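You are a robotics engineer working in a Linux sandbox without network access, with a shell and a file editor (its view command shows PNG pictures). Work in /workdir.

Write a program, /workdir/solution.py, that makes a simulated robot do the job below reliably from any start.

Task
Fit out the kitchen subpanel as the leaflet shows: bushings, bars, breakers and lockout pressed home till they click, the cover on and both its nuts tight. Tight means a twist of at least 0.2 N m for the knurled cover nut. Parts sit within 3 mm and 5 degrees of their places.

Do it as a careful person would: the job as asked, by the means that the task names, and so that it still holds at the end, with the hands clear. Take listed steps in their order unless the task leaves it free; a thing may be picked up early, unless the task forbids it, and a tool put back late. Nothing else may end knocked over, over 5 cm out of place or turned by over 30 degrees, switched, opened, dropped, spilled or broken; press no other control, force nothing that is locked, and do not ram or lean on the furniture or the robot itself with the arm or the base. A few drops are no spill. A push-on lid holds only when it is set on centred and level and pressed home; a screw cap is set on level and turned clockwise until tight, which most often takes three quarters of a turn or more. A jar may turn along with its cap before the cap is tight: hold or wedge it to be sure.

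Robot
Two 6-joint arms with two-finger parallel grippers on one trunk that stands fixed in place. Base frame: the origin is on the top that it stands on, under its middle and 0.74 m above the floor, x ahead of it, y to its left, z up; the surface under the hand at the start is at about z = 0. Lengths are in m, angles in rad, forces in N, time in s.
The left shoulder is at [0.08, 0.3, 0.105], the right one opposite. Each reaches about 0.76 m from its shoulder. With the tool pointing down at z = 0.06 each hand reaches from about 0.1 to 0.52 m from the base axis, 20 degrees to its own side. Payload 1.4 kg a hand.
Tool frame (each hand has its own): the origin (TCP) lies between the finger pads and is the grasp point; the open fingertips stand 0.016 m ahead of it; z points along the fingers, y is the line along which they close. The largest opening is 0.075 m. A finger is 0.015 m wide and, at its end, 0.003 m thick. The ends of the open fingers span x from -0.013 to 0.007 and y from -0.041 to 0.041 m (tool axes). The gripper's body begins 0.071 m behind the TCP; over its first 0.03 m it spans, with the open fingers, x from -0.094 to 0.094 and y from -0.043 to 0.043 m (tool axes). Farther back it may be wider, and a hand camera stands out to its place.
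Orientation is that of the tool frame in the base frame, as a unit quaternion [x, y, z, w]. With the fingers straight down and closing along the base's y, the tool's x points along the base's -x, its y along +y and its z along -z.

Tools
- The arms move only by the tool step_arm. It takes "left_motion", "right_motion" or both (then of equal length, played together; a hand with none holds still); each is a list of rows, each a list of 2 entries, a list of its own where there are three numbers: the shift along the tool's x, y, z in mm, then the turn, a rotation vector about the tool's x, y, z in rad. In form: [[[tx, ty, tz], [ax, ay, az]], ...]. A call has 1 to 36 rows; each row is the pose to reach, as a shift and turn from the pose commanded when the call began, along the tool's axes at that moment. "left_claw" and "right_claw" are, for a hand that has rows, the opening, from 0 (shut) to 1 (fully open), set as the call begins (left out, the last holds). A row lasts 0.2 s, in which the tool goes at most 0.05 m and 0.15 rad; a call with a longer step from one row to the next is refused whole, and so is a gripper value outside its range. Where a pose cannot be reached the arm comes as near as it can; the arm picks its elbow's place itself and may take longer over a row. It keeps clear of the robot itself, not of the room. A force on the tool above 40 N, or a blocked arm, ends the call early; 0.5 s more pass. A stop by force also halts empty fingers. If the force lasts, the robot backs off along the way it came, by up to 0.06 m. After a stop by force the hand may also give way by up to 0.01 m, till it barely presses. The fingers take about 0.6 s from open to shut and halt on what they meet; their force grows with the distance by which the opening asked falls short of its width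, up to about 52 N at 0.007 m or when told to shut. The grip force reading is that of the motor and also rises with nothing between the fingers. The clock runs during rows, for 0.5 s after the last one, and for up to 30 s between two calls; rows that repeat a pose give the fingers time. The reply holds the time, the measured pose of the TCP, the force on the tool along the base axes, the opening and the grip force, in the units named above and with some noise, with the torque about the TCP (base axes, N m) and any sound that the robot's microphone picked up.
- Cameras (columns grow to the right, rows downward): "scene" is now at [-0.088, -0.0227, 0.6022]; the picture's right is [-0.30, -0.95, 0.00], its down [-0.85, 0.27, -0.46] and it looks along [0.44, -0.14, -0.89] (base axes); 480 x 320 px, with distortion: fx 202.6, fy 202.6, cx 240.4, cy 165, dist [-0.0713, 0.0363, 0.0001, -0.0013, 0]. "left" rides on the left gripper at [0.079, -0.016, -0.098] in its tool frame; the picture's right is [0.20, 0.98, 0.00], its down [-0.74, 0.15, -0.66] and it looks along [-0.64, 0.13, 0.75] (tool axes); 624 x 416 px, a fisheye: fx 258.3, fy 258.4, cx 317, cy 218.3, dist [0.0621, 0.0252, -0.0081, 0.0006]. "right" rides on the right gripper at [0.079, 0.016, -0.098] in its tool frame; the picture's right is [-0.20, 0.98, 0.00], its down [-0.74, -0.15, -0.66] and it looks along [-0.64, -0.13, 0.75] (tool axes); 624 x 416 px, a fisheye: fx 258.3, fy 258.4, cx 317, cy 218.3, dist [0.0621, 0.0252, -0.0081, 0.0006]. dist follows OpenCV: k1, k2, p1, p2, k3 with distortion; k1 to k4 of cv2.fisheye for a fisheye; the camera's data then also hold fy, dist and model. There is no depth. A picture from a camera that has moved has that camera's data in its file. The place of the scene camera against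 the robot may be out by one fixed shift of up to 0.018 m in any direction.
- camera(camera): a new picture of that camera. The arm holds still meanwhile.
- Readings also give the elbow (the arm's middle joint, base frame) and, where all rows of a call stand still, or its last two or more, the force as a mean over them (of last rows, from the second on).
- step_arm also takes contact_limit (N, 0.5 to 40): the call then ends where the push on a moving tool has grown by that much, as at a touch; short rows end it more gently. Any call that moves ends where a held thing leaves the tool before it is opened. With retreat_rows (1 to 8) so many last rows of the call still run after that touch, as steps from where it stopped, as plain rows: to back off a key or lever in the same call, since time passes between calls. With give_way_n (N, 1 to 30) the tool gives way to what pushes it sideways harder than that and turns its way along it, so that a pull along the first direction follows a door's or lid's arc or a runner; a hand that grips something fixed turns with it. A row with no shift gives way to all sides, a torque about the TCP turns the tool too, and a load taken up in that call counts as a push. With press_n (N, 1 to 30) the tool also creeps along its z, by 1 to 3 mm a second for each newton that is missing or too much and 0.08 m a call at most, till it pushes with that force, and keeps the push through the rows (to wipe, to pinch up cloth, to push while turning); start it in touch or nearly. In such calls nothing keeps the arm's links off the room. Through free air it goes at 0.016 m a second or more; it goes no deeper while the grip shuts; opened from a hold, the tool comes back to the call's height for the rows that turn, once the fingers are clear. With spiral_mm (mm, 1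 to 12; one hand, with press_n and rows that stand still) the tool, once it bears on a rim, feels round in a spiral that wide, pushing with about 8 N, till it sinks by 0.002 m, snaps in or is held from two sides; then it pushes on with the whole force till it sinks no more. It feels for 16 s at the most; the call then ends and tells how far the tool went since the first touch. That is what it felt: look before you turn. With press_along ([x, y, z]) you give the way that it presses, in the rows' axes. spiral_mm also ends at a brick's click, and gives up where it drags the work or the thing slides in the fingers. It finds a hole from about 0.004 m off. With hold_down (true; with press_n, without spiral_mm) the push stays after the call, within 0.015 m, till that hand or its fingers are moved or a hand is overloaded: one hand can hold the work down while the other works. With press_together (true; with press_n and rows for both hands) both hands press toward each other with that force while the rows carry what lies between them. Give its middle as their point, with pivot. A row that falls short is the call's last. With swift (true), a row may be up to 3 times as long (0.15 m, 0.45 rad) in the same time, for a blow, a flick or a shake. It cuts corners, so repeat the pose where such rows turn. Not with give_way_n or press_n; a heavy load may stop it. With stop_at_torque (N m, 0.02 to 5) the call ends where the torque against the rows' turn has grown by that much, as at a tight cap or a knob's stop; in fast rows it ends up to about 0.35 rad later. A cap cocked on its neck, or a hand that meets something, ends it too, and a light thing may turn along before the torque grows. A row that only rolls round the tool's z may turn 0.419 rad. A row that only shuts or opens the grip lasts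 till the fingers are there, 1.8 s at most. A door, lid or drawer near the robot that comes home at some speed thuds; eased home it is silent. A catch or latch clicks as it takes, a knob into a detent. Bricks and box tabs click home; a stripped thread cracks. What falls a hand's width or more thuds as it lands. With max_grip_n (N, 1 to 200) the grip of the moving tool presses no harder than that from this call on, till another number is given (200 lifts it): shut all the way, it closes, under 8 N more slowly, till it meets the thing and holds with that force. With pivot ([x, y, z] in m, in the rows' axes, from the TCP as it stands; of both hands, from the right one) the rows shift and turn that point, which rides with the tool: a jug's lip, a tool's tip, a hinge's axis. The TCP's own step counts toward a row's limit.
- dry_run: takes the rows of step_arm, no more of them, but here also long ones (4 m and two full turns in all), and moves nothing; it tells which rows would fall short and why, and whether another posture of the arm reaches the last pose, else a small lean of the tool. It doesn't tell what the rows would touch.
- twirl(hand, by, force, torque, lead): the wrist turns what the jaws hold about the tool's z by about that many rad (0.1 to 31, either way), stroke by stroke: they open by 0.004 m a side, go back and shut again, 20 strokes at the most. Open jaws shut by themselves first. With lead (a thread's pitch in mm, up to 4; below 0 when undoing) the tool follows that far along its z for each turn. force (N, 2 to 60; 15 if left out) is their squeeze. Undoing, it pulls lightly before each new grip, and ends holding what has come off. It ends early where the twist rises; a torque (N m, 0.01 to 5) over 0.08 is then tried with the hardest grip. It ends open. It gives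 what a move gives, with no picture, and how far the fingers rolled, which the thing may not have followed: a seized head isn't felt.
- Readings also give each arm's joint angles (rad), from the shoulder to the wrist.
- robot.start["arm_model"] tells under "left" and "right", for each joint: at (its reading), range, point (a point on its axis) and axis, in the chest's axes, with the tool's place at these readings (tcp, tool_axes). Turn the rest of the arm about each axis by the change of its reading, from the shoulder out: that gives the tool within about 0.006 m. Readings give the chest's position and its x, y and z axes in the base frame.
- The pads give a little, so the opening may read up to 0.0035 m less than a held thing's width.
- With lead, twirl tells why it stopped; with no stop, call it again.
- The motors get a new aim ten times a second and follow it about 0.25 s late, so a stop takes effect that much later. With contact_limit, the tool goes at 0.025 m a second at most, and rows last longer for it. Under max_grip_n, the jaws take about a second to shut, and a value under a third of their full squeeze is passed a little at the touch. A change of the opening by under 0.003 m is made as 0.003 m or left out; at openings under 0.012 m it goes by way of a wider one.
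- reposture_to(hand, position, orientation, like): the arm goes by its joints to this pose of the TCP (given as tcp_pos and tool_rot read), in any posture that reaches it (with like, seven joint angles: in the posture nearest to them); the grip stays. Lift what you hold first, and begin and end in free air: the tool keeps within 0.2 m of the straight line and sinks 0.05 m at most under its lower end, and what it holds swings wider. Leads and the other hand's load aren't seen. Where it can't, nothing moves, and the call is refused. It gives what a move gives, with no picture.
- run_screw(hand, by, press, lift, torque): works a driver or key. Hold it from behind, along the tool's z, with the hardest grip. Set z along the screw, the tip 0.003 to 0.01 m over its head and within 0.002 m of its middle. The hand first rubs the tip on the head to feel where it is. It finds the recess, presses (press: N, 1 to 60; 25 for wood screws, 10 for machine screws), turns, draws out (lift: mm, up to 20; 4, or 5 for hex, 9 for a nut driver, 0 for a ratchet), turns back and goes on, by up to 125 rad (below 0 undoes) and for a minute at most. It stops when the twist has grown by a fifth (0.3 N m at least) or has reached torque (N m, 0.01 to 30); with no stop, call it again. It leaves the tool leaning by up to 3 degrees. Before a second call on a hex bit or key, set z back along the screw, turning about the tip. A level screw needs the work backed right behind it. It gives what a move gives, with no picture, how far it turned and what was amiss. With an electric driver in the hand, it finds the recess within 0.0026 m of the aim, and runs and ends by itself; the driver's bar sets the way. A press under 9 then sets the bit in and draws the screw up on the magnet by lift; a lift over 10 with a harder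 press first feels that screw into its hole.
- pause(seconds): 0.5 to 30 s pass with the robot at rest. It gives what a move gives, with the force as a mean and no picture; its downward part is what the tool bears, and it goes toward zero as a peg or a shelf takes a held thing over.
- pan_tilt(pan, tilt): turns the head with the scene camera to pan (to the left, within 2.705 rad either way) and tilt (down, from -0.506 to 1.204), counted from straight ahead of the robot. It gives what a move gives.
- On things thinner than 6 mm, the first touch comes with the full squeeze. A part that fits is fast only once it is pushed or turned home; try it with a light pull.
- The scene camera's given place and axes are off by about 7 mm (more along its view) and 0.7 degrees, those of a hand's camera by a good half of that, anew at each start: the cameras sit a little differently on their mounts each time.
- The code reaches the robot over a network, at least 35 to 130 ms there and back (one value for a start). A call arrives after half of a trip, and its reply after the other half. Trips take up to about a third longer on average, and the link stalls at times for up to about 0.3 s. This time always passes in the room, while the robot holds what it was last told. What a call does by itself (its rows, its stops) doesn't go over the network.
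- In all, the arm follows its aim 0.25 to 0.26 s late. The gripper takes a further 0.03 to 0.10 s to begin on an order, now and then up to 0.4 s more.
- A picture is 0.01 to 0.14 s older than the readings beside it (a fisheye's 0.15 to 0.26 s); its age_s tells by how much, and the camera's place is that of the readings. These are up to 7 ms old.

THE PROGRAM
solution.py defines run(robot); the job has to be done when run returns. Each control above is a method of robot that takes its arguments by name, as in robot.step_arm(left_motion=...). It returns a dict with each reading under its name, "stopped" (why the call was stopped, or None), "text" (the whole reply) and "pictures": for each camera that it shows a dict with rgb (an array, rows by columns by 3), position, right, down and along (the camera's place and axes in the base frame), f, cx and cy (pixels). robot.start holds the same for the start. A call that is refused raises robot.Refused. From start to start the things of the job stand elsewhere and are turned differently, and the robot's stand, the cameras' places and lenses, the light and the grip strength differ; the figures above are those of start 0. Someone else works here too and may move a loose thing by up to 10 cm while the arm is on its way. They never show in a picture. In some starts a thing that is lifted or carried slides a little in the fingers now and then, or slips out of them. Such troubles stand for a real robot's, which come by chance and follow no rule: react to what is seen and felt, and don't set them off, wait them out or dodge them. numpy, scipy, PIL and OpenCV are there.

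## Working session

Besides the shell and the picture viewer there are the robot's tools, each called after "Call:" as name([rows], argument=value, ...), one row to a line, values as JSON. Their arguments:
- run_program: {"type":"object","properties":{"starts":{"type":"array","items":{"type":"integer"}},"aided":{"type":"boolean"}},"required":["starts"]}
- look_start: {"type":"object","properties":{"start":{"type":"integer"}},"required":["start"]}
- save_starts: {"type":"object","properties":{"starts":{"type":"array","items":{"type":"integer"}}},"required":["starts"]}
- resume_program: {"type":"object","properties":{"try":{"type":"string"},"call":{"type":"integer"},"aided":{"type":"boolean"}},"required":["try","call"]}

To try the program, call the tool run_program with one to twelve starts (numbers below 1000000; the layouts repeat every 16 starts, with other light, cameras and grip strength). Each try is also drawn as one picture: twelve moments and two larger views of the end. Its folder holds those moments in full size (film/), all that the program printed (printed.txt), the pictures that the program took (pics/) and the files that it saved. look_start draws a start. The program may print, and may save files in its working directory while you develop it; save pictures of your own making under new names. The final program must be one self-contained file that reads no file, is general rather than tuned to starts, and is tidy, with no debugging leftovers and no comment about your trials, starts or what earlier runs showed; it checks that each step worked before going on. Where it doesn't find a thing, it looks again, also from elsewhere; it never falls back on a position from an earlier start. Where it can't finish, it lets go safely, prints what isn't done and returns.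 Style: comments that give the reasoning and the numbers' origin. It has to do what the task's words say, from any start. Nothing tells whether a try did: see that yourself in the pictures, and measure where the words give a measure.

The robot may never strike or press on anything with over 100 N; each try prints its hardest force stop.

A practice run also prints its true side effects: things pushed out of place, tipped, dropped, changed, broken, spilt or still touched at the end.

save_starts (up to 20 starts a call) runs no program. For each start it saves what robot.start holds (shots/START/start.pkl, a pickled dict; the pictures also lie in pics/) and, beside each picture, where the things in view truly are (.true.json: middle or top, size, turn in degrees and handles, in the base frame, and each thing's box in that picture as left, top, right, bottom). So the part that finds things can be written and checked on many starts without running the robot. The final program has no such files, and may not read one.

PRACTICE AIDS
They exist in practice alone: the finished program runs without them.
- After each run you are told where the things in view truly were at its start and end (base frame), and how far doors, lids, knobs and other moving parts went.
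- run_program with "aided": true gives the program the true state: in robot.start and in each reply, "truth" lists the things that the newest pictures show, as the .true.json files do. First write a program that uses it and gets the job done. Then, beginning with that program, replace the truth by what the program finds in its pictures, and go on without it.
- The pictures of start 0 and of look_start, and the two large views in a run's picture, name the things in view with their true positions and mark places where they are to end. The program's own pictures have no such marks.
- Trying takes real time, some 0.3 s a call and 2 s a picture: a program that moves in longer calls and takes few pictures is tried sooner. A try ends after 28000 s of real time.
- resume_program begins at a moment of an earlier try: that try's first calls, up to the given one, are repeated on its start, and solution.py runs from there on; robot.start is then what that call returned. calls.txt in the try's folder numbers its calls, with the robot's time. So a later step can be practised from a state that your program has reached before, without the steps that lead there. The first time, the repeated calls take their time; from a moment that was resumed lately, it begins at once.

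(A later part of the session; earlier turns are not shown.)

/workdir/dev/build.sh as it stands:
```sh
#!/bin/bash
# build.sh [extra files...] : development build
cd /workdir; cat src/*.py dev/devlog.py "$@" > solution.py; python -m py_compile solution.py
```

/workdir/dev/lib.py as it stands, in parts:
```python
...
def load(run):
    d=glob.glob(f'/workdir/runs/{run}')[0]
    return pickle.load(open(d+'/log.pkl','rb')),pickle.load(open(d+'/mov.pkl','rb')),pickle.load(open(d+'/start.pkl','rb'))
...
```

```bash
cd /workdir && cat src/f_route.py src/h_world.py src/i_job.py
```

```text
# ----------------------------------------------------------------------------
# Ways through the air.
# ----------------------------------------------------------------------------

SLACK = 0.06         # planned postures keep this far from the joints' limits, for calibration to use up
CRUISE = 90 * MM     # above the studs and every loose part, wherever someone may have put it
MARGIN = 10 * MM     # kept from everything on the way
WIDE = 45 * MM       # an opening that lets the camera see between the fingers
TIPS = UP * TIP      # between the fingertips, in tool axes


def lowest(spheres):
    return (spheres[:, 2] - spheres[:, 3]).min()


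def lifted(arm, q, hand, height):
    """Joint angles with all of the hand above `height`: straight up while the wrist allows it,
    then by the shoulder, which lets the tool lean outward."""
    for _ in range(80):
        missing = height - lowest(placed(arm.calibration.tool(q), hand))
        if missing < 0.5 * MM:
            break
        up = arm.solve(raised(arm.calibration.tool(q), min(missing, 0.01)))
        q = up if arm.chain.slack(up) > min(2 * SLACK, arm.chain.slack(q)) else q + (0, 0.02, 0, 0, 0, 0)
    return q


def tucked(arm, q):
    """The hand drawn in toward the arm's base, with the same swing and roll."""
    out = np.array([math.cos(q[0]), math.sin(q[0])])
    inward = arm.chain.solve(pose(np.r_[arm.chain.base[:2] + 0.2 * out, 0.16], hand_down(q[0])))
    return np.r_[q[0], inward[1:5], q[5]]


def room(arm, q, hand, things, enough=0.03):
    """How far the arm stays from the things, the bench and itself."""
    spheres = arm.spheres(q, hand)
    return min(clearance(spheres, things, enough), lowest(spheres), arm.chain.own_room(q, WIDE) + MARGIN / 2)


def route(arm, goal, things, hand=None):
    """Waypoints to the joint angles `goal`, as low and direct as is clear, or None."""
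    hand, start = arm.hand(held=arm.held) if hand is None else hand, arm.q
    ends = [(arm.calibration.tool(q)[:3, 3], room(arm, q, hand, things) - 1.5 * MM) for q in (start, goal)]

    def clear(a, b, margin):
        travel = np.abs(b - a) @ (0.5, 0.5, 0.4, 0.25, 0.2, 0.13)  # each joint's longest lever
        for q in np.linspace(a, b, 2 + int(travel / 0.015)):
            here = arm.calibration.tool(q)[:3, 3]  # near an end that is itself tight, less room will do
            needed = min([margin] + [least + 0.1 * norm(here - end) for end, least in ends])
            if arm.chain.slack(q) < min(0.01, arm.chain.slack(start)) or room(arm, q, hand, things, needed + MM) < needed:
                return False
        return True

    def ways(a, b):
        if norm((ends[0][0] - ends[1][0])[:2]) < 0.03:
            yield [start, start, goal]
        for height in CRUISE + np.array([0, 0.025, 0.06, 0.11]):
            up, down = lifted(arm, a, hand, height), lifted(arm, b, hand, height)
            rise, sink = [start] + [a] * (a is not start) + [up], [down, b, goal]
            middle = (up + down) / 2
            sags = lowest(placed(arm.calibration.tool(middle), hand)) < height - 0.008
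            yield rise + [lifted(arm, middle, hand, height)] * int(sags) + sink
            inward = [lifted(arm, tucked(arm, q), hand, height) for q in (up, down)]
            for via in (inward[:1], inward[1:], inward):
                yield rise + via + sink

    def sidesteps(q):
        return (arm.solve(shifted(arm.calibration.tool(q), rot(UP * turn * DEG) @ (0.04, 0, 0.01))) for turn in range(0, 360, 45))

    # In a tight spot the first leg goes unchecked, as straight up is the way that the hand came down.
    # Under something that juts out, a step aside comes first or last.
    tries = [(MARGIN, 0, start, goal), (0.4 * MARGIN, 0, start, goal), (0.4 * MARGIN, 1, start, goal)]
    for margin, first, *pair in itertools.chain(tries, ((0.4 * MARGIN, 0, q, goal) for q in sidesteps(start)),
                                                ((0.4 * MARGIN, 0, start, q) for q in sidesteps(goal))):
        for way in ways(*pair):
            if all(clear(a, b, margin) for a, b in zip(way[first:], way[first + 1:])):
                return [b for a, b in zip(way, way[1:]) if np.abs(b - a).max() > 1e-4] or [goal]
    return None


def outward(arm, point):
    """The level direction from the arm's base to a point."""
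    return unit((point - arm.chain.base)[:2])


def vantage(arm, point, yaw, distance, things, lean=0.0, side=0.0):
    """Joint angles from which the hand's camera, facing `yaw`, has the point in the free part
    of its picture, just before the fingertips; None if there are none."""
    camera, out, hand = arm.calibration.camera()[:3, 3], outward(arm, point), arm.hand(held=arm.held)
    for more, farther in itertools.product(np.arange(lean, 1.2, 0.1), (0, 0.025, 0.05)):
        sight = camera + (distance + farther) * unit(np.array([0.03, 0, 0]) - camera)
        R = hand_down(yaw, more * out + side * out[::-1] * (-1, 1))
        q = arm.solve(pose(point - R @ sight, R))
        if arm.chain.slack(q) > SLACK and lowest(arm.spheres(q, hand)) > CRUISE - 0.008 \
                and room(arm, q, hand, things) > 0.025:
            return q
    return None


def above(arm, T, height, pivot=TIPS):
    """Joint angles with the tool that much above T.  The wrist can't hold it upright high up or
    far out, so it is leaned outward about `pivot` (tool axes) as far as need be."""
    point = apply(T, pivot) + UP * height
    swing = arm.solve(T)[0]
    for lean in np.arange(0, 1, 0.015):
        R = rot(lean * np.array([math.sin(swing), -math.cos(swing), 0])) @ T[:3, :3]
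        q = arm.solve(pose(point - R @ pivot, R))
        if arm.chain.slack(q) > SLACK / 2:
            return q
    return None


def climb(arm, T, start, end, pivot=TIPS, pace=0.5):
    """Rows that take the pivot straight up or down, from one height above T to another."""
    ends = [above(arm, T, height, pivot) for height in (start, end)]
    if ends[0] is None or ends[1] is None:
        raise Trouble("the way up or down is out of reach")
    rows = max(abs(end - start) / arm.ROW_SHIFT / pace, 2 * abs((ends[1] - ends[0])[1:4].sum()) / arm.ROW_TURN)
    return [above(arm, T, start + f * (end - start), pivot) + arm.bias for f in ramp(rows)]


# ----------------------------------------------------------------------------
# What is known about the bench.
# ----------------------------------------------------------------------------

NEAR = 0.42  # beyond this distance from a hand's camera a part is too few pixels to trust


def upright(T):
    return flat(T[0, 3], T[1, 3], yaw_of(T), T[2, 3])


class World:
    def __init__(self, arms):
        self.robot_parts = [Thing("mast", np.eye(4))] + [Thing("pedestal", pose(arm.chain.base)) for arm in arms]
        self.box = self.leaflet = None
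        self.fitted, self.loose = [], []  # the steps done, and the parts that stand about
        self.upset = False                # something has gone wrong, so parts may have fallen

    def fixed(self):
        return [thing for thing in (self.box, self.leaflet) if thing] + self.robot_parts

    def things(self, but=None):
        return self.fixed() + [part for part in self.loose if part is not but]

    def of_kind(self, kind):
        return [part for part in self.loose if part.kind == kind]

    def in_box(self, part):
        return (np.abs(apply(inv(self.box.T), part.middle)[:2]) < (0.09, 0.125)).all()

    def add_to_box(self, done):
        """From now on the part counts as a piece of the box."""
        self.fitted.append(done)
        solids = [s._replace(lo=s.lo + step.seat[:3, 3], hi=s.hi + step.seat[:3, 3])
                  for step in self.fitted for s in SHAPES[step.kind].solids]
        self.box = Thing("box", self.box.T, Shape(box_solids() + solids, 4 * MM))

    def missing(self, held=()):
        """The kinds of which fewer are known than the job still needs."""
        kinds = [step.kind for step in STEPS if not any(step is done for done in self.fitted)]
        # The gaudy kinds first: once known, they can't be taken for pale or dark ones.
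        order = ("yellow", "blue", "bushing", "lockout", "ground", "cover", "white", "main", "neutral", "nut")
        return [kind for kind in order if len(self.of_kind(kind)) + held.count(kind) < kinds.count(kind)]

    def first_sight_of_box(self, view, turns):
        """The best fit of the box in a view whose camera may be centimetres and degrees off."""
        finder, best = Finder(view), Fit(None, None, 0.0, 0)
        guesses = [g for patch in finder.patches("box", [], 3) for g in finder.poses_at("box", patch, [], turns)]
        mark = pose(np.array(MARKS["box"].middle) * MM)
        for _, T in sorted(guesses, key=lambda guess: -guess[0])[:3]:
            if not view.lens.fisheye:
                fits = [view.fit(Thing("box", T), [], spread_of(15, 2, 0.7, 5), (4, 3, 2, 2))]
            else:
                starts = [T @ mark @ pose(R=rot(np.array(tilt) * DEG)) @ inv(mark)
                          for tilt in ((0, 0, 0), (4, 0, 0), (-4, 0, 0), (0, 4, 0), (0, -4, 0))]
                fits = (view.fit(Thing("box", S), [], spread_of(20, 15, 5, 5), (16, 16, 12, 8, 5, 3, 2, 2)) for S in starts)
            for fit in fits:
                if fit.count > 150 and fit.share > best.share:
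                    best = fit
                if best.share > 0.62:
                    return best
        return best if best.share > 0.5 else None

    def see_box(self, arm, view, held=()):
        """Where the box seems to be in this view, which also goes into the arm's calibration."""
        for reaches in ((8, 5, 3, 2, 2), (20, 14, 10, 6, 4, 2, 2)):
            fit = view.fit(self.box, self.things()[1:] + list(held), spread_of(6, 6, 1.5, 1.5), reaches)
            dev_print("    box", round(fit.share, 2), fit.count, (twist_to(self.box.T, fit.T) * TW).round(1))  #DEV
            if fit.share > 0.5 and fit.count > 80:
                arm.calibration.note_box(arm.q, view, fit)
                return fit.T
        return None

    @staticmethod
    def note(part, finder, others):
        finder.face(part, others)
        part.T, part.seen_in = settled(part.kind, part.T), finder.view

    def update(self, view, held=()):
        """Refits the loose parts in view, forgets those that are gone and seeks those not known."""
        finder, eye, held = Finder(view, self.upset), view.place[:3, 3], list(held)
        if self.leaflet:
            fit = view.fit(self.leaflet, self.things()[:1] + self.loose, spread_of(8, 2, 0.3, 2), (8, 5, 3, 2))
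            if fit.share > 0.5 and fit.count > 30 and norm(self.leaflet.middle - eye) < NEAR:
                self.leaflet.T = upright(fit.T)
        for part in sorted(self.loose, key=lambda part: norm(part.middle - eye)):
            distance, others = norm(part.middle - eye), self.things(part) + held
            if distance > NEAR or len(view.outline(part, others)[0]) < FEW + 4:
                continue
            surety, fit = finder.refind(part, others)
            dev_print("    see", part.kind, round(surety, 2), round(fit.share, 2), fit.count, round(distance, 2), (twist_to(part.T, fit.T) * TW).round(1)) if surety < 0.08 else 0  #DEV
            if surety > 0:
                part.T = fit.T
                self.note(part, finder, others)
            if surety < -0.12 and fit.share < 0.55 or part.kind in BARS and overlap(part, self.of_kind("cover")):
                self.loose.remove(part)  # the cover's white strip can pass for a bar
        for kind in self.missing([thing.kind for thing in held]):
            for part in finder.search(kind, self.things() + held, NEAR):
                if kind in self.missing([thing.kind for thing in held]):
                    self.note(part, finder, self.things() + held)
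                    part.unsure = self.upset
                    self.loose.append(part)
                    dev_print("    new", kind, part.T[:3, 3].round(3), round(yaw_of(part.T) / DEG), "up", part.T[2, :3].round(2), round(part.foot / MM, 1))  #DEV


# ----------------------------------------------------------------------------
# Getting to know the place.
# ----------------------------------------------------------------------------

# Views of the box that exercise every joint: the point looked at (mm, box axes), the way the
# camera faces (degrees), its distance (m), and the hand's lean outward and sideways.
CALIBRATION_VIEWS = dict(
    right=[(-10, 0, 0, 0.27, 0, 0), (-10, 0, 85, 0.25, 0, 0), (0, 0, 30, 0.26, 0.5, 0.25), (-30, -30, -45, 0.22, 0, 0)],
    left=[(0, 30, -60, 0.28, 0, 0), (0, 30, -110, 0.26, 0, 0), (0, 40, -10, 0.26, 0, 0), (-20, 20, -55, 0.3, 0.6, 0.2)])
PARKED_SWING = dict(right=-60 * DEG, left=40 * DEG)  # out of the other arm's way and of the scene camera's
CELLS = np.c_[grid(*(np.arange(a + 0.02, b, 0.02) for a, b in BENCH.T))]
CELLS = np.c_[CELLS, np.full(len(CELLS), 0.01)]


class Explorer:
    def __init__(self, robot):
        self.robot = robot
        self.right, self.left = self.arms = Arm(robot, "right"), Arm(robot, "left")
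        self.world = World(self.arms)
        self.out = None  # the arm that is at work; the other one is parked
        self.last_seen = np.zeros(3)  # where the part at work was last known to be

    def obstacles(self, arm, but=None):
        other = self.left if arm is self.right else self.right
        return self.world.things(but) + [Thing("parked arm", flat(*other.chain.base[:2], PARKED_SWING[other.side]))]

    def parked(self, arm):
        return tucked(arm, np.r_[PARKED_SWING[arm.side], np.zeros(5)])

    def go(self, arm, goal, opening=None, but=None):
        """Through the air to the joint angles `goal`."""
        if self.out not in (None, arm):
            self.go(self.out, self.parked(self.out))
        self.out = arm
        hand = arm.hand(max(arm.opening, opening or 0), arm.held)
        way = None if goal is None else route(arm, goal, self.obstacles(arm, but), hand)
        if way is None:
            raise Trouble(f"no clear way for the {arm.side} arm")
        arm.follow(way, opening, 0.6 if arm.held else 1.0)

    def scene_view(self, pan, tilt):
        self.robot.pan_tilt(pan=pan, tilt=tilt)
        pic = self.robot.camera(camera="scene")["pictures"]["scene"]
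        return View(pic, camera_place(pic))

    def find_box(self):
        """The box and the leaflet, roughly, from the head.  Returns the view that showed them."""
        pic = self.robot.start["pictures"]["scene"]
        others = (self.scene_view(pan, tilt) for tilt in (1.1, 0.85) for pan in (-0.5, 0.0, 0.5))
        for view in itertools.chain([View(pic, camera_place(pic))], others):
            fit = self.world.first_sight_of_box(view, np.arange(-42, 43, 6) * DEG)
            if fit:
                self.world.box = Thing("box", flat(*fit.T[:2, 3], yaw_of(fit.T)))
                self.world.leaflet = Thing("leaflet", Finder(view).leaflet(self.world.box)[1])
                return view
        raise Trouble("the box isn't to be seen")

    def calibrate(self, arm):
        world, calibration = self.world, arm.calibration
        view, fit = arm.find_fingers(arm.view_of(self.robot.start["pictures"][arm.side]))
        dev_print(arm.side, "fingers", fit.share)  #DEV
        if fit.share > 0.6:
            calibration.note_fingers(view, fit)
            calibration.refit(world.box.T)
        views = CALIBRATION_VIEWS[arm.side]
        for k, (x, y, yaw, distance, lean, side) in enumerate(views * 2):
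            if k >= len(views) and len(calibration.sightings) >= 3:
                return
            point, distance = apply(world.box.T, (x * MM, y * MM, 0.02)), distance + 0.02 * (k >= len(views))
            goal = vantage(arm, point, yaw_of(world.box.T) + yaw * DEG, distance, self.obstacles(arm), lean, side)
            if goal is None:
                continue
            self.go(arm, goal)
            view = arm.look()
            if not calibration.sightings or world.see_box(arm, view) is None:
                fit = world.first_sight_of_box(view, yaw_of(world.box.T) + np.arange(-12, 13, 3) * DEG)
                dev_print("    first sight", fit and (round(fit.share, 2), twist_to(world.box.T, fit.T) * TW))  #DEV
                if fit:
                    calibration.note_box(arm.q, view, fit)
            calibration.refit(world.box.T)
        if len(calibration.sightings) < 2:
            raise Trouble(f"the {arm.side} hand's camera doesn't find the box")

    def get_ready(self):
        world = self.world
        scene = self.find_box()
        dev_tag("cal")  #DEV
        self.out = self.left
        self.calibrate(self.right)
        # The arm tells better than the head where the box is, so all that the head saw moves along.
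        shift = self.right.calibration.values[10:13] * (1, 1, 0)
        self.right.calibration.values[10:13] -= shift
        world.box.T, world.leaflet.T, scene.place = (shifted(T, -shift) for T in (world.box.T, world.leaflet.T, scene.place))
        self.calibrate(self.left)
        # The hands look first where the head sees something that is neither wood nor known.
        interest, shown = np.full(len(CELLS), 0.3), scene.shows(CELLS)
        uv = scene.pixel(CELLS[shown])
        wood = cv2.erode(Finder(scene).likeness("wood"), np.ones((5, 5)))[tuple(uv.round().astype(int).T[::-1])]
        interest[shown] = np.where(scene.trace(world.fixed(), uv).thing < 0, 1.03 - np.clip(2 * wood, 0, 1), 0.1)
        self.survey(interest, world.missing, 16)

    def stations(self, arm):
        """Places to look at the bench from, each with the cells that it shows well."""
        pic = self.robot.start["pictures"][arm.side]
        for swing, radius, turn in itertools.product(np.arange(-80, 61, 14) * DEG, (0.17, 0.3, 0.43, 0.56), (0, -0.8, 0.8)):
            point = arm.chain.base + (radius * math.cos(swing), radius * math.sin(swing), 0.02)
            q = vantage(arm, point, swing + turn, 0.26, self.obstacles(arm)) if on_bench(point[:2]) else None
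            if q is not None:
                view = arm.view_of(pic, q)
                shown = view.shows(CELLS) & (np.linalg.norm(CELLS - view.place[:3, 3], axis=1) < 0.34)
                shown[shown] = view.trace(self.world.fixed(), view.pixel(CELLS[shown])).thing < 0
                yield arm, q, shown

    def seek(self, kind):
        """Looks for a part that is lost, first round where it last was."""
        near = np.exp(-0.5 * (np.linalg.norm((CELLS - self.last_seen)[:, :2], axis=1) / 0.07) ** 2)
        self.survey(0.02 + near, lambda: kind in self.world.missing(), 12)

    def survey(self, interest, wanted, most):
        """Looks from wherever most of the interesting cells show, till nothing is wanted any more."""
        dev_tag("survey")  #DEV
        stations = [station for arm in self.arms if not arm.held for station in self.stations(arm)]
        for _ in range(most):
            if not wanted() or not stations:
                return
            gains = [interest[shown].sum() / (1 + 0.3 * abs(q[0] - arm.q[0]) + 0.3 * abs(q[5]) + 1.5 * (arm is not self.out))
                     for arm, q, shown in stations]
            arm, q, shown = stations.pop(int(np.argmax(gains)))
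            try:
                self.go(arm, q, FULL_OPENING)
            except Trouble:
                continue
            self.world.update(arm.look())
            interest[shown] *= 0.2
            dev_print("survey", arm.side, q.round(2), "missing", self.world.missing())  #DEV
```

```bash
cd /workdir && cat dev/e10.py dev/t73.py; cat dev/exp.sh dev/res.sh; grep -n "Stop\|short\|reach" runs/026_start209/dev.txt | cut -c1-260 | head -20
```

```text
import traceback
def run(robot):
    job=Job(Counting(robot)); _JOB[0]=job; job.dev_things=lambda: []
    arm=job.right; ch=arm.chain; rng=np.random.default_rng(1); out=[]
    try:
        arm.follow([tucked(arm,np.r_[-0.5,np.zeros(5)])+(0,-0.3,0.3,0,0,0)])
        for opening in (0.045,0.035,0.0,0.075):
            arm.grip(opening); hand=arm.hand(opening); n=0
            while n<(300 if opening==0.045 else 130):
                sw=rng.uniform(-1.0,-0.2); o=np.array([np.cos(sw),np.sin(sw)]); z=rng.uniform(0.015,0.05) if rng.random()<0.65 else rng.uniform(0.05,0.16)
                R=hand_down(sw+rng.uniform(-2,2),rng.uniform(-0.7,0.6)*o+rng.uniform(-0.5,0.5)*o[::-1]*(-1,1))
                at=lambda r: pose(np.r_[ch.base[:2]+r*o,z],R)
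                for r in np.arange(0.3,0.03,-0.005):
                    if ch.own_room(ch.solve(at(r)),hand)<0.015: break
                Ts=[at(x) for x in r-np.arange(34)*0.002 if x>0.02]; Ts=[T for k,T in enumerate(Ts) if all(ch.slack(ch.solve(S))>0.02 for S in Ts[:k+1])]
                if len(Ts)<15 or r>0.295 or ch.slack(ch.solve(at(r+0.03)))<0.02: continue
                Ts=[at(r+0.03)]+Ts
                try: text=robot.dry_run(right_motion=[[list(t[:3]/MM),list(t[3:])] for t in (twist_to(arm.aim,T) for T in Ts)])['text']
                except robot.Refused as e: text='REFUSED '+str(e)
                out.append((opening,Ts,text)); n+=1
    except Exception: dev_print(traceback.format_exc())
    _pk.dump(out,open('dry.pkl','wb')); dev_save(job.robot.start)
from lib import *
for run,call in (('026_start209',136),('026_start211',142)):
    job=job_ckpt(run,call); w=job.world; part=w.of_kind('bushing')[0]; print(run,'box',w.box.T[:3,3],'part',part.T[:3,3],job.right.calibration.values[:10]/DEG,job.right.calibration.values[10:13],job.left.calibration.values[10:13])
    print(job.right.chain.low,job.right.chain.high,job.right.chain.base,job.right.chain.shoulder,job.right.chain.links,job.right.chain.wrist)
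    for arm in job.arms:
        rows=[]
        for g in GRASPS['bushing']:
            T=part.T@g.reach; q=arm.solve(T); op=opening_for(g.grip,g.grip.play)
            if arm.chain.slack(q)<0.03: continue
            sp=arm.spheres(q,arm.hand(op)); own=[arm.chain.own_room(arm.solve(raised(T,h)),op) for h in (0,0.04,0.075)]
            rows.append((min(own),clearance(sp,job.obstacles(arm,part)),g.cost,q))
        print(arm.side,len(rows))
        for r in sorted(rows,key=lambda r:-min(r[0],r[1]))[:5]: print('  own %.1f clear %.1f cost %.2f'%(r[0]*1000,r[1]*1000,r[2]),r[3].round(2))
        p=job.plan_rake(arm,part); print('  rake',p and (arm.solve(p[0]).round(2),p[2],p[3]))
#!/bin/bash
# exp.sh eNN [run call] : experiment build
cd /workdir; if [ -n "$2" ]; then sed "s/^RESUME=None/RESUME=('$2',$3)/" dev/$1.py > tmp/e6r.py; else cp dev/$1.py tmp/e6r.py; fi; dev/build.sh tmp/e6r.py
#!/bin/bash
# res.sh [run call] : development build, resuming from a checkpoint if given
cd /workdir; if [ -n "$1" ]; then sed "s/^RESUME=None/RESUME=('$1',$2)/" dev/e6.py > tmp/e6r.py; else cp dev/e6.py tmp/e6r.py; fi; dev/build.sh tmp/e6r.py
115:[266s p38 m106]   note right None ["right hand out of reach, approached as far as the arm can: row 4 (row 4: the arm would meet the robot's body; short by 0.0 m and 0.0 rad)"]
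118:[270s p38 m109]   note right None ["right hand out of reach, approached as far as the arm can: row 6 (row 6: the arm would meet the robot's body; short by 0.004 m and 0.0 rad)"]
119:[272s p38 m110] TROUBLE the right arm was stopped: out of reach
121:[275s p39 m112]   note right None ["right hand out of reach, approached as far as the arm can: row 5 (row 5: the arm would meet the robot's body; short by 0.013 m and 0.0 rad)"]
122:[276s p39 m113] TROUBLE the right arm was stopped: out of reach
124:[280s p40 m115]   note right None ["right hand out of reach, approached as far as the arm can: row 5 (row 5: the arm would meet the robot's body; short by 0.006 m and 0.0 rad)"]
125:[282s p40 m116] TROUBLE the right arm was stopped: out of reach
127:[284s p41 m118]   note right None ["right hand out of reach, approached as far as the arm can: row 3 (row 3: the arm would meet the robot's body; short by 0.011 m and 0.0 rad)"]
128:[286s p41 m119] TROUBLE the right arm was stopped: out of reach
130:[288s p42 m121]   note right None ["right hand out of reach, approached as far as the arm can: row 2 (row 2: the arm would meet the robot's body; short by 0.011 m and 0.0 rad)"]
131:[290s p42 m122] TROUBLE the right arm was stopped: out of reach
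133:[292s p43 m124]   note right None ["right hand out of reach, approached as far as the arm can: row 2 (row 2: the arm would meet the robot's body; short by 0.009 m and 0.0 rad)"]
134:[293s p43 m125]   note right None ["right hand out of reach, approached as far as the arm can: row 1 (row 1: the arm would meet the robot's body; short by 0.003 m and 0.0 rad)"]
135:[293s p43 m125] TROUBLE the right arm was stopped: out of reach
137:[296s p44 m127]   note right None ["right hand out of reach, approached as far as the arm can: row 2 (row 2: the arm would meet the robot's body; short by 0.014 m and 0.0 rad)"]
138:[296s p44 m128] TROUBLE the right arm was stopped: out of reach
140:[299s p45 m130]   note right None ["right hand out of reach, approached as far as the arm can: row 1 (row 1: the arm would meet the robot's body; short by 0.005 m and 0.017 rad)"]
141:[300s p45 m131] TROUBLE the right arm was stopped: out of reach
142:[300s p45 m131] GAVE UP the right arm was stopped: out of reach
143:[302s p46 m133]   note right None ["right hand out of reach, approached as far as the arm can: row 1 (row 1: the arm would meet the robot's body; short by 0.004 m and 0.0 rad)"]
```

```bash
cd /workdir && cat dev/lib.py; cat src/g_tipped.py
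```

```text
import os,sys,pickle,json,glob,time
os.environ['OMP_NUM_THREADS']='1'; os.environ['OPENBLAS_NUM_THREADS']='1'
for _f in sorted(glob.glob('/workdir/src/*.py')): exec(compile(open(_f).read(),_f,'exec'))
np.set_printoptions(suppress=True,linewidth=190,precision=3)
TW=np.array([1000]*3+[1/DEG]*3)
NAME={'subpanel cover':'cover','cable bushing':'bushing','white neutral bar':'neutral','green ground bar':'ground','wide main breaker':'main','yellow topped breaker':'yellow','blue topped breaker':'blue','white topped breaker':'white','knurled cover nut':'nut'}
def start(s): return pickle.load(open(f'/workdir/shots/{s}/start.pkl','rb'))
def truth(s):
    th={}
    for c in ('scene','left','right'):
        for t in json.load(open(f'/workdir/shots/{s%16}/pics/000_{c}.true.json'))['things']:
            if t['name'] in NAME: th[(NAME[t['name']],tuple(t['centre']))]=t['yaw']+90
    return [Thing(k[0],flat(k[1][0],k[1][1],v*DEG)) for k,v in th.items()]
def draw(view,things,sc=2,gamma=0.75,pts=()):
    im=cv2.resize(view.rgb[...,::-1],None,fx=sc,fy=sc,interpolation=cv2.INTER_CUBIC); im=np.clip((np.maximum(im,0)/255.)**gamma*270,0,255).astype(np.uint8)
    for t in things:
        P=view.outline(t,[o for o in things if o is not t])[0]
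        for u in view.pixel(apply(t.T,P)): cv2.circle(im,tuple(((u+0.5)*sc-0.5).round().astype(int)),1 if sc>3 else 0,(255,0,255),-1)
    for u in pts: cv2.circle(im,tuple(((u+0.5)*sc-0.5).round().astype(int)),1 if sc>3 else 0,(0,255,255),-1)
    return np.ascontiguousarray(im[::-1,::-1] if view.lens.fisheye else im)
def tile(ims,cols,out='/workdir/tmp/a.png',names=None):
    ims=[np.ascontiguousarray(i) for i in ims]
    for i,n in zip(ims,names or []): cv2.putText(i,str(n),(4,14),0,0.5,(0,255,255),1)
    h=max(i.shape[0] for i in ims); w=max(i.shape[1] for i in ims)
    ims=[cv2.copyMakeBorder(i,0,h-i.shape[0],0,w-i.shape[1],0) for i in ims]
    while len(ims)%cols: ims.append(np.zeros_like(ims[0]))
    cv2.imwrite(out,np.vstack([np.hstack(ims[i:i+cols]) for i in range(0,len(ims),cols)]))
class FakeRobot:
    def __init__(self,st): self.start=st
def dev_picture(*a): pass
def dev_print(*a): print(*a)
def dev_tag(*a): pass
def dev_checkpoint(*a): pass
def dev_move(*a): pass
def load(run):
    d=glob.glob(f'/workdir/runs/{run}')[0]
    return pickle.load(open(d+'/log.pkl','rb')),pickle.load(open(d+'/mov.pkl','rb')),pickle.load(open(d+'/start.pkl','rb'))
def view_from(arms,e,cal=None):
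    a=arms[e['side']]; a.q=e['q']; a.opening=e['w']; a.calibration.values=e['cal'] if cal is None else cal
    return a.view_of(e['pic'])
def labelled():
    for e in pickle.load(open('/workdir/tmp/set.pkl','rb')):
        v=View(e['pic'],e['place']); v.free=e['free']
        loose=[]
        for k,T,sh in e['loose']:
            t=Thing(k,T); t.sh=sh; loose.append(t)
        yield e,v,[Thing(k,T) for k,T in e['fixed']],loose
def dev_candidate(*a): pass
def world_of(run,i):
    """the World at picture i: fitted steps are read from dev.txt"""
    import re
    log,mov,st=load(run); arms={k:Arm(FakeRobot(st),k) for k in ('left','right')}; return log,arms,fitted_at(run)
def fitted_at(run):
    import re
    out=[]; k=None
    for l in open(glob.glob(f'/workdir/runs/{run}')[0]+'/dev.txt'):
        if '=====' in l: k=int(l.split('=====')[1].split()[0])
        if 'DONE' in l: out.append((int(re.search(r' p(\d+)',l).group(1)),k))
    return out
def box_at(log,arms,fitted,i):
    w=World(list(arms.values())); w.box=Thing('box',log[min(i,len(log)-1)]['things'][0][1])
    for p,k in fitted:
        if p<=i: w.add_to_box(STEPS[k])
    return w
def residual_picture(v,t,others,sc=3,gamma=0.6,reach=3):
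    im=draw(v,[],sc,gamma)[::-1,::-1].copy(); P,N,step,w=v.outline(t,others); uv=v.pixel(apply(t.T,P)); off,cl=v.find_edges(uv,N,step,reach)
    for u,n,o,c in zip(uv,N,off,cl):
        p=tuple(((u+0.5)*sc-0.5).round().astype(int)); good=c>0.25 and abs(o)<0.9
        cv2.circle(im,p,1 if sc<5 else 2,(0,255,0) if good else (255,0,255) if c>0.25 else (0,0,255),-1)
        if c>0.25 and not good: cv2.line(im,p,tuple(((u+o*n+0.5)*sc-0.5).round().astype(int)),(255,255,0),1)
    return im[::-1,::-1].copy()
_BOXES={}
def box_shape(fitted):
    key=tuple(fitted)
    if key not in _BOXES:
        w=World([]); w.box=Thing('box',np.eye(4))
        for k in fitted: w.add_to_box(STEPS[k])
        _BOXES[key]=w.box.shape
    return _BOXES[key]
def set2():
    for e in pickle.load(open('/workdir/tmp/set2.pkl','rb')):
        v=View(e['pic'],e['place']); v.free=e['free']
        yield e,v,Thing('box',e['box'],box_shape(e['fitted'])),[Thing(*t) for t in e['things']],[Thing(*t) for t in e['held']]
def dev_trouble(t): print('TROUBLE',t)
def job_for(s):
    job=Job(FakeRobot(start(s))); w=job.world; b,l=pickle.load(open('/workdir/tmp/layouts2.pkl','rb'))[s]
    w.box,w.leaflet,w.loose=Thing('box',b),Thing('leaflet',l),truth(s); return job
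def job_ckpt(run,call):
    g={}; exec(open('/workdir/dev/devlog.py').read().split('def dev_restore')[1].split('def dev_truth')[0].join(['def dev_restore','']),globals(),g)
    globals().update(_pk=pickle,_JOB=[None],Counting=lambda r,st,n: FakeRobot(st))
    return g['dev_restore'](None,run,call)
def set3(kind):
    for e in pickle.load(open('/workdir/tmp/set3.pkl','rb')):
        if e['kind']!=kind: continue
        v=View(e['pic'],e['place']); v.free=e['free']
        yield e['name'],v,Thing(kind,e['T']),[Thing(k,T,box_shape(e['fitted']) if k=='box' else None) for k,T in e['others']]
def crop_at(v,X,half=26,sc=3):
    u=v.pixel(X[None])[0]; im=cv2.getRectSubPix(v.rgb[...,::-1].copy(),(2*half,2*half),(float(u[0]),float(u[1])))
    im=cv2.resize(im,None,fx=sc,fy=sc,interpolation=cv2.INTER_CUBIC); return np.clip((np.maximum(im,0)/255.)**0.75*270,0,255).astype(np.uint8)[::-1,::-1].copy()


# ----------------------------------------------------------------------------
# A part that has slipped out may have fallen over.  It is then pinched with the hand
# leaning one way, and set down with the hand leaning the other.
# ----------------------------------------------------------------------------

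def pinch_faces(axis, x, y, z):
    """Two faces of a block that lie square to an axis: the axis, their distance, and points midway between them."""
    solid = block(None, x, y, z)
    size = solid.hi - solid.lo
    spans = [[0] if k == axis else np.linspace(-1, 1, 3 if size[k] < 30 * MM else 5) * (size[k] / 2 - 2.5 * MM) for k in range(3)]
    return np.eye(3)[axis], size[axis] / MM, np.unique((solid.lo + solid.hi) / 2 + list(itertools.product(*spans)), axis=0)


def breaker_faces(half):
    return [pinch_faces(0, 23, half, (46, 56)), pinch_faces(1, 32, half, (20, 56)), pinch_faces(2, (-4, 23), half, (0, 56))]


# A round part lies with its x up, so its y is the diameter to take.
FACES = dict(bushing=[pinch_faces(1, 2.5, 15, (10.5, 21.3)), pinch_faces(1, 2.5, 9.7, (-1, 8))],
             nut=[pinch_faces(1, 2.5, 12.5, (0, 13.7)), pinch_faces(2, 10, 2.5, (0, 13.7))],
             lockout=[pinch_faces(axis, 8, 23.4, (0, 20)) for axis in range(3)],
             main=breaker_faces(26.3), cover=[pinch_faces(0, (-19.7, -6.5), 2.5, (12, 30))],
             **dict.fromkeys(BARS, [pinch_faces(2, 7, 36, (0, 21.6)), pinch_faces(0, 7, 36, (0, 12.3))]),
             **dict.fromkeys(("yellow", "blue", "white"), breaker_faces(12.4)))
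PAD_FACE = np.array([(x, 0, z) for x in np.arange(-20, 7, 2) for z in np.arange(-5, 15, 2) if x > z - 20]) * MM
# How far a part may still be tilted (rad) when it is let go: under half of what would tip it back.
SETTLES = dict(dict.fromkeys(SHAPES, 0.18), nut=0.54, bushing=0.27, lockout=0.27)

# A part's pose over the origin as it is let go, the one that it then falls into, and what that leaves to do.
Release = namedtuple("Release", "cost T rest")


def releases(kind):
    for up, turns in RESTS[kind]:
        rest = laid(kind, turn_onto(up, UP))
        yield Release(2 * turns, rest, rest)
        for tilt, axis in itertools.product(np.arange(0.09, SETTLES[kind] + 0.01, 0.09), np.vstack([np.eye(3)[:2], -np.eye(3)[:2]])):
            yield Release(2 * turns + 1.5 * tilt, laid(kind, rot(tilt * axis) @ rest[:3, :3]), rest)
    # A bar on its side can only be pinched from top to foot, as it is longer than the fingers open.  It is
    # stood on one end, leaning like a ladder, and let down on its foot.
    for tilt in (0.7, 0.85, 1.0, 1.15, -0.7, -0.85, -1.0, -1.15) * (kind in BARS):
        yield Release(abs(tilt), laid(kind, rot((tilt, 0, 0))), np.eye(4))


RELEASES = {kind: sorted(releases(kind), key=lambda release: release.cost) for kind in RESTS}


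def clears_bench(hand, T):
    """Whether a hand at T is off the bench: its fingertips by 1.5 mm, and what is less sure by 6 mm."""
    return (apply(T, hand[:, :3])[:, 2] - hand[:, 3] > np.where(hand[:, 2] > 0, 1.5 * MM, 6 * MM)).all()


def releases_for(arm, kind, hold, grip):
    """The ways to set down a part that is held like that, the best first."""
    hand = arm.hand(opening_for(grip, 6))
    return (release for release in RELEASES[kind] if (kind in BARS or abs(release.T[2] @ hold[:, 1]) < 0.15)
            and clears_bench(hand, release.T @ hold))


@functools.lru_cache(None)
def pinches(arm, kind, up):
    """The grasps of a part that lies with this direction of its own pointing up, the cheapest first."""
    lying, found = laid(kind, turn_onto(up, UP)), []
    height = apply(lying, SHAPES[kind].points)[:, 2].max()
    for (axis, width, points), sign in itertools.product(FACES[kind], (1, -1)):
        if abs(axis @ lying[2, :3]) > 0.7:
            continue
        grip, down = Grip(0, 0, height / MM, width, (), 0, 6.0), unit(axis * (axis @ lying[2, :3]) - lying[2, :3])
        hand, fingers = arm.hand(opening_for(grip, grip.play)), np.vstack(finger_points(opening_for(grip, 1)))
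        for lean, point in itertools.product(np.arange(-8, 7) * 0.1, points):
            R = np.c_[np.cross(sign * axis, down), sign * axis, down] @ rot((0, lean, 0))
            hold = pose(point - R @ (1 * MM, 0, 11 * MM), R)
            if not clears_bench(hand, lying @ hold):
                continue
            sweep = np.vstack([apply(hold, fingers) + h * lying[2, :3] for h in (0, 0.012, 0.03)])
            bearing = min((SHAPES[kind].distance(apply(hold, PAD_FACE + (0, side * width * MM / 2, 0))) < 0.5 * MM).sum() for side in (-1, 1))
            release = bearing >= 8 and SHAPES[kind].distance(sweep).min() > 0.5 * MM and next(releases_for(arm, kind, hold, grip), None)
            if release:
                cost = release.cost + 0.6 * abs(lean) + 0.3 * np.arccos(np.clip(-(release.T @ hold)[2, 2], -1, 1)) \
                    + 4 / bearing + 4 * norm(point - SHAPES[kind].middle)
                low = apply(lying @ hold, PAD)[:, 2].min()
                found += [Grasp(grip._replace(low=low / MM), hold, spin @ hold, cost)
                          for spin in same_places(kind, np.eye(4)) if norm(apply(spin, up) - up) < 0.05]
    return sorted(found, key=lambda grasp: grasp.cost)
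```

```bash
cd /workdir && sed -n 100,118p runs/026_start209/dev.txt | cut -c1-230; cat dev/mv.py; cat dev/devlog.py | head -120
```

```text
[235s p35 m90]     box 0.81 638 [-0.  -0.6 -0.1 -0.1 -0.  -0.3]
[235s p35 m90]   align bushing 16 [-0.5  1.5 -0.4 -0.1 -0.1  0.2]
[237s p35 m92]   ckpt 127 aligned
[242s p35 m95]   note right stopped in row 2 (right hand): the force on the tool changed by as much as was asked; the commanded pose now lies on the row's line, as far along as the tool got ["stopped in row 2 (right hand): the for
[242s p35 m95]   lowered (0, 0) [ 0.  -0.1  1.6  0.3 -0.1 -0.3] [-1.2  0.8  1.5]
[244s p35 m96]   note right None ['heard: snap']
[244s p35 m96]   press 14 [-0.8  1.2 31.2] [-0.4 -1.  15.6] 27.6
[247s p35 m98]   note right stopped in row 2 (right hand): the force on the tool changed by as much as was asked; the commanded pose now lies on the row's line, as far along as the tool got ["stopped in row 2 (right hand): the for
[250s p36 m100]     box 0.85 841 [-0.1  0.2  0.1 -0.1 -0.1  0. ]
[250s p36 m100]   check 0.95 56 [ 0.7 -0.9 -1.3  0.3  0.6 -0. ]
[250s p36 m100]   DONE bushing in place 1
[250s p36 m100] ===== 3 bushing cpu 51
[250s p36 m100]   ckpt 136 
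[259s p37 m101]   pick right bushing 77 [ 1.1  1.8 -1.6  0.   0.   0. ] z -2.3 cost 0.99 lean 0.2 0.0 play 8.0 0
[261s p38 m102]   pick right bushing 22 [0.7 0.3 0.6 0.  0.  0. ] z -1.7 cost 0.99 lean 0.2 0.0 play 8.0 0
[266s p38 m106]   note right None ["right hand out of reach, approached as far as the arm can: row 4 (row 4: the arm would meet the robot's body; short by 0.0 m and 0.0 rad)"]
[266s p38 m107]   note right stopped in row 2 (right hand): the force on the tool changed by as much as was asked (hand on the robot's body); the commanded pose now lies on the row's line, as far along as the tool got ["stopped in
[266s p38 m107]   bench 10.1 [-0.8  2.2 -1.2]
[270s p38 m109]   note right None ["right hand out of reach, approached as far as the arm can: row 6 (row 6: the arm would meet the robot's body; short by 0.004 m and 0.0 rad)"]
from lib import *
log,mov,st=load(sys.argv[1])
for i in range(int(sys.argv[2]),int(sys.argv[3])):
    m=mov[i]; s=m['side']; r=m['rep']
    print(i+1,m['tag'],s,f"{r['time']:.0f}",(m['T'][:3,3]*1000).round(1),'q',m['q'].round(2),'lag',((m['aim'][:3,3]-r[s+'_tcp_pos'])*1000).round(1),'F',r[s+'_force'],'w',round(r[s+'_width']*1000,1),{k.replace(s+'_',''):(round(v,2) if isinstance(v,float) else v) for k,v in m['args'].items() if k!='press_along'},(r['stopped'] or '')[30:70])
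import pickle as _pk, time as _time, os as _os
np.set_printoptions(suppress=True,linewidth=190,precision=3)
TW=np.array([1000]*3+[1/DEG]*3)
_LOG=[];_MOV=[];_N=[0];_TAG=['']; _JOB=[None]
def dev_tag(t): _TAG[0]=t
def dev_picture(arm,pic,view):
    j=_JOB[0]
    _LOG.append(dict(name=_TAG[0],pic=pic,side=arm.side,q=arm.q.copy(),w=arm.opening,cal=arm.calibration.values.copy(),place=view.place.copy(),T=arm.T,time=arm.reply.get('time'),held=arm.held and (arm.held.kind,arm.held.T.copy()),
        things=[(t.kind,t.T.copy()) for t in j.dev_things()] if j else []))
def dev_move(arm,args):
    r=arm.reply
    extra=[l for l in r['text'].split('\n') if l and not any(l.startswith(x) for x in ('left_','right_','time','chest','head','left joints allow','right joints allow'))]
    _MOV.append(dict(tag=_TAG[0],side=arm.side,aim=arm.aim.copy(),q=arm.q.copy(),T=arm.T,bias=arm.bias.copy(),args={k:(len(v) if 'motion' in k else v) for k,v in args.items()},rep={k:v for k,v in r.items() if k not in('pictures','text')},extra=extra))
    extra=[l for l in extra if 'stops so far' not in l]
    if extra or r['stopped'] and 'contact_limit' not in args: dev_print('  note',arm.side,r['stopped'],extra)
def dev_print(*a):
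    with open('dev.txt','a') as f: print(f"[{_MOV[-1]['rep']['time'] if _MOV else 0:.0f}s p{len(_LOG)} m{len(_MOV)}]",*a,file=f)
def dev_save(start=None):
    _pk.dump(_LOG,open('log.pkl','wb')); _pk.dump(_MOV,open('mov.pkl','wb'))
    if start is not None: _pk.dump(start,open('start.pkl','wb'))
def dev_candidate(*a): pass
class Counting:
    """robot proxy that counts calls like calls.txt does"""
    def __init__(self,robot,start=None,n=0): self._r=robot; self.start=start or robot.start; self.Refused=robot.Refused; self.n=n; self.truth=None
    def __getattr__(self,name):
        f=getattr(self._r,name)
        def call(**k):
            self.n+=1; r=f(**k)
            if r.get('truth') is not None: self.truth=r['truth']
            return r
        return call
def dev_state(job):
    def arm(a): return dict(values=a.calibration.values,sightings=a.calibration.sightings,fingers=a.calibration.fingers,aim=a.aim,bias=a.bias,reply={k:v for k,v in a.reply.items() if k!='pictures'},
        held=a.held and (a.held.kind,a.held.T),grasp=a.grasp and (tuple(a.grasp.grip),)+tuple(a.grasp[1:]),as_gripped=a.as_gripped,guessed=a.aim_guessed)
    w=job.world
    return dict(arms={a.side:arm(a) for a in job.arms},box=w.box.T,leaflet=w.leaflet.T,fitted=[k for k,s in enumerate(STEPS) if any(s is d for d in w.fitted)],loose=[(p.kind,p.T,p.facing,p.unsure) for p in w.loose],last_seen=job.last_seen,upset=w.upset,out=job.out.side)
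def dev_checkpoint(name=''):
    job=_JOB[0]; dev_print('  ckpt',job.robot.n,name); _pk.dump(dev_state(job),open(f'ckpt_{job.robot.n}.pkl','wb'))
def dev_restore(robot,run,call):
    d=f'/workdir/runs/{run}/'; s=_pk.load(open(d+f'ckpt_{call}.pkl','rb'))
    job=Job(Counting(robot,_pk.load(open(d+'start.pkl','rb')),call)); _JOB[0]=job; job.dev_things=lambda: job.world.things()
    for a in job.arms:
        e=s['arms'][a.side]; c=a.calibration; c.values,c.sightings,c.fingers=e['values'],e['sightings'],e['fingers']
        a.take({**e['reply'],'text':''}); a.aim,a.bias,a.as_gripped,a.aim_guessed=e['aim'],e['bias'],e['as_gripped'],e['guessed']
        a.held=e['held'] and Thing(*e['held']); a.grasp=e['grasp'] and Grasp(Grip(*e['grasp'][0]),*e['grasp'][1:])
    w=job.world; w.box=Thing('box',s['box']); w.leaflet=Thing('leaflet',s['leaflet'])
    for k in s['fitted']: w.add_to_box(STEPS[k])
    for k,T,f,*u in s['loose']:
        t=Thing(k,T); t.facing=f; t.unsure=any(u); w.loose.append(t)
    job.last_seen=s.get('last_seen',job.last_seen)
    w.upset=s.get('upset',False)
    job.out=job.right if s['out']=='right' else job.left
    return job
def dev_truth(word):
    t=_JOB[0].robot.truth
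    t=t.get('things',t) if isinstance(t,dict) else t or []
    return [{k:v for k,v in e.items() if k not in('box','name','size')} for e in t if word in e.get('name','')]
def dev_trouble(t):
    import traceback
    dev_print('TROUBLE',t if isinstance(t,Trouble) else ' | '.join(l.strip() for l in traceback.format_exc().split('\n')[-8:] if '^^' not in l))
```

```bash
cd /workdir && python - <<'E'
import pickle,glob
f=glob.glob('runs/*/dry.pkl'); print(f)
d=pickle.load(open(f[-1],'rb'))
print(len(d))
for k in (0,1,2,5): print(d[k][2][:700]); print('--')
E
ls dev/*.py | tr '\n' ' '
```

```text
['runs/014_start21/dry.pkl', 'runs/016_start21/dry.pkl']
690
right hand would fall short: row 18, 19, 20, 21, 22, 23, 24, 25, 26, 27, 28, 29, 30, 31, 32, 33, 34, 35 (row 18: the arm would meet the robot's body; short by 0.005 m and 0.0 rad; no clear posture reaches the last pose from here)
--
right hand would fall short: row 30, 31, 32, 33, 34, 35 (row 30: the arm would meet the robot's body; short by 0.004 m and 0.0 rad; no clear posture reaches the last pose from here; it does with the tool turned by [0.157, 0.209, 0.035] rad about the base axes)
--
every row is in reach
--
right hand would fall short: row 10, 11, 12, 13, 14, 15, 16, 17, 18, 19, 20, 21, 22, 23, 24, 25, 26, 27, 28, 29, 30, 31, 32, 33, 34, 35 (row 10: the arm would meet the robot's body; short by 0.005 m and 0.0 rad; no clear posture reaches the last pose from here)
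--
dev/ba.py dev/ba2.py dev/base0.py dev/base1.py dev/cam.py dev/devlog.py dev/e1.py dev/e10.py dev/e11.py dev/e12.py dev/e13.py dev/e2.py dev/e3.py dev/e4.py dev/e5.py dev/e6.py dev/e7.py dev/e8.py dev/e9.py dev/ed.py dev/fitfinger.py dev/fitgeo.py dev/fitgeo2.py dev/geo.py dev/kin.py dev/lib.py dev/low.py dev/mk3.py dev/mkck.py dev/mklay.py dev/mkset.py dev/mkset2.py dev/mv.py dev/sfm.py dev/shapes_dev.py dev/show.py dev/sum.py dev/t1.py dev/t10.py dev/t11.py dev/t12.py dev/t13.py dev/t14.py dev/t15.py dev/t16.py dev/t17.py dev/t18.py dev/t19.py dev/t2.py dev/t20.py dev/t21.py dev/t22.py dev/t23.py dev/t24.py dev/t25.py dev/t26.py dev/t3.py dev/t30.py dev/t31.py dev/t32.py dev/t33.py dev/t34.py dev/t35.py dev/t36.py dev/t37.py dev/t38.py dev/t39.py dev/t4.py dev/t40.py dev/t41.py dev/t42.py dev/t43.py dev/t44.py dev/t45.py dev/t46.py dev/t47.py dev/t5.py dev/t50.py dev/t51.py dev/t52.py dev/t53.py dev/t54.py dev/t55.py dev/t56.py dev/t57.py dev/t58.py dev/t59.py dev/t6.py dev/t60.py dev/t61.py dev/t62.py dev/t63.py dev/t64.py dev/t65.py dev/t66.py dev/t67.py dev/t68.py dev/t69.py dev/t7.py dev/t70.py dev/t71.py dev/t72.py dev/t73.py dev/t8.py dev/t9.py dev/tile.py 
```

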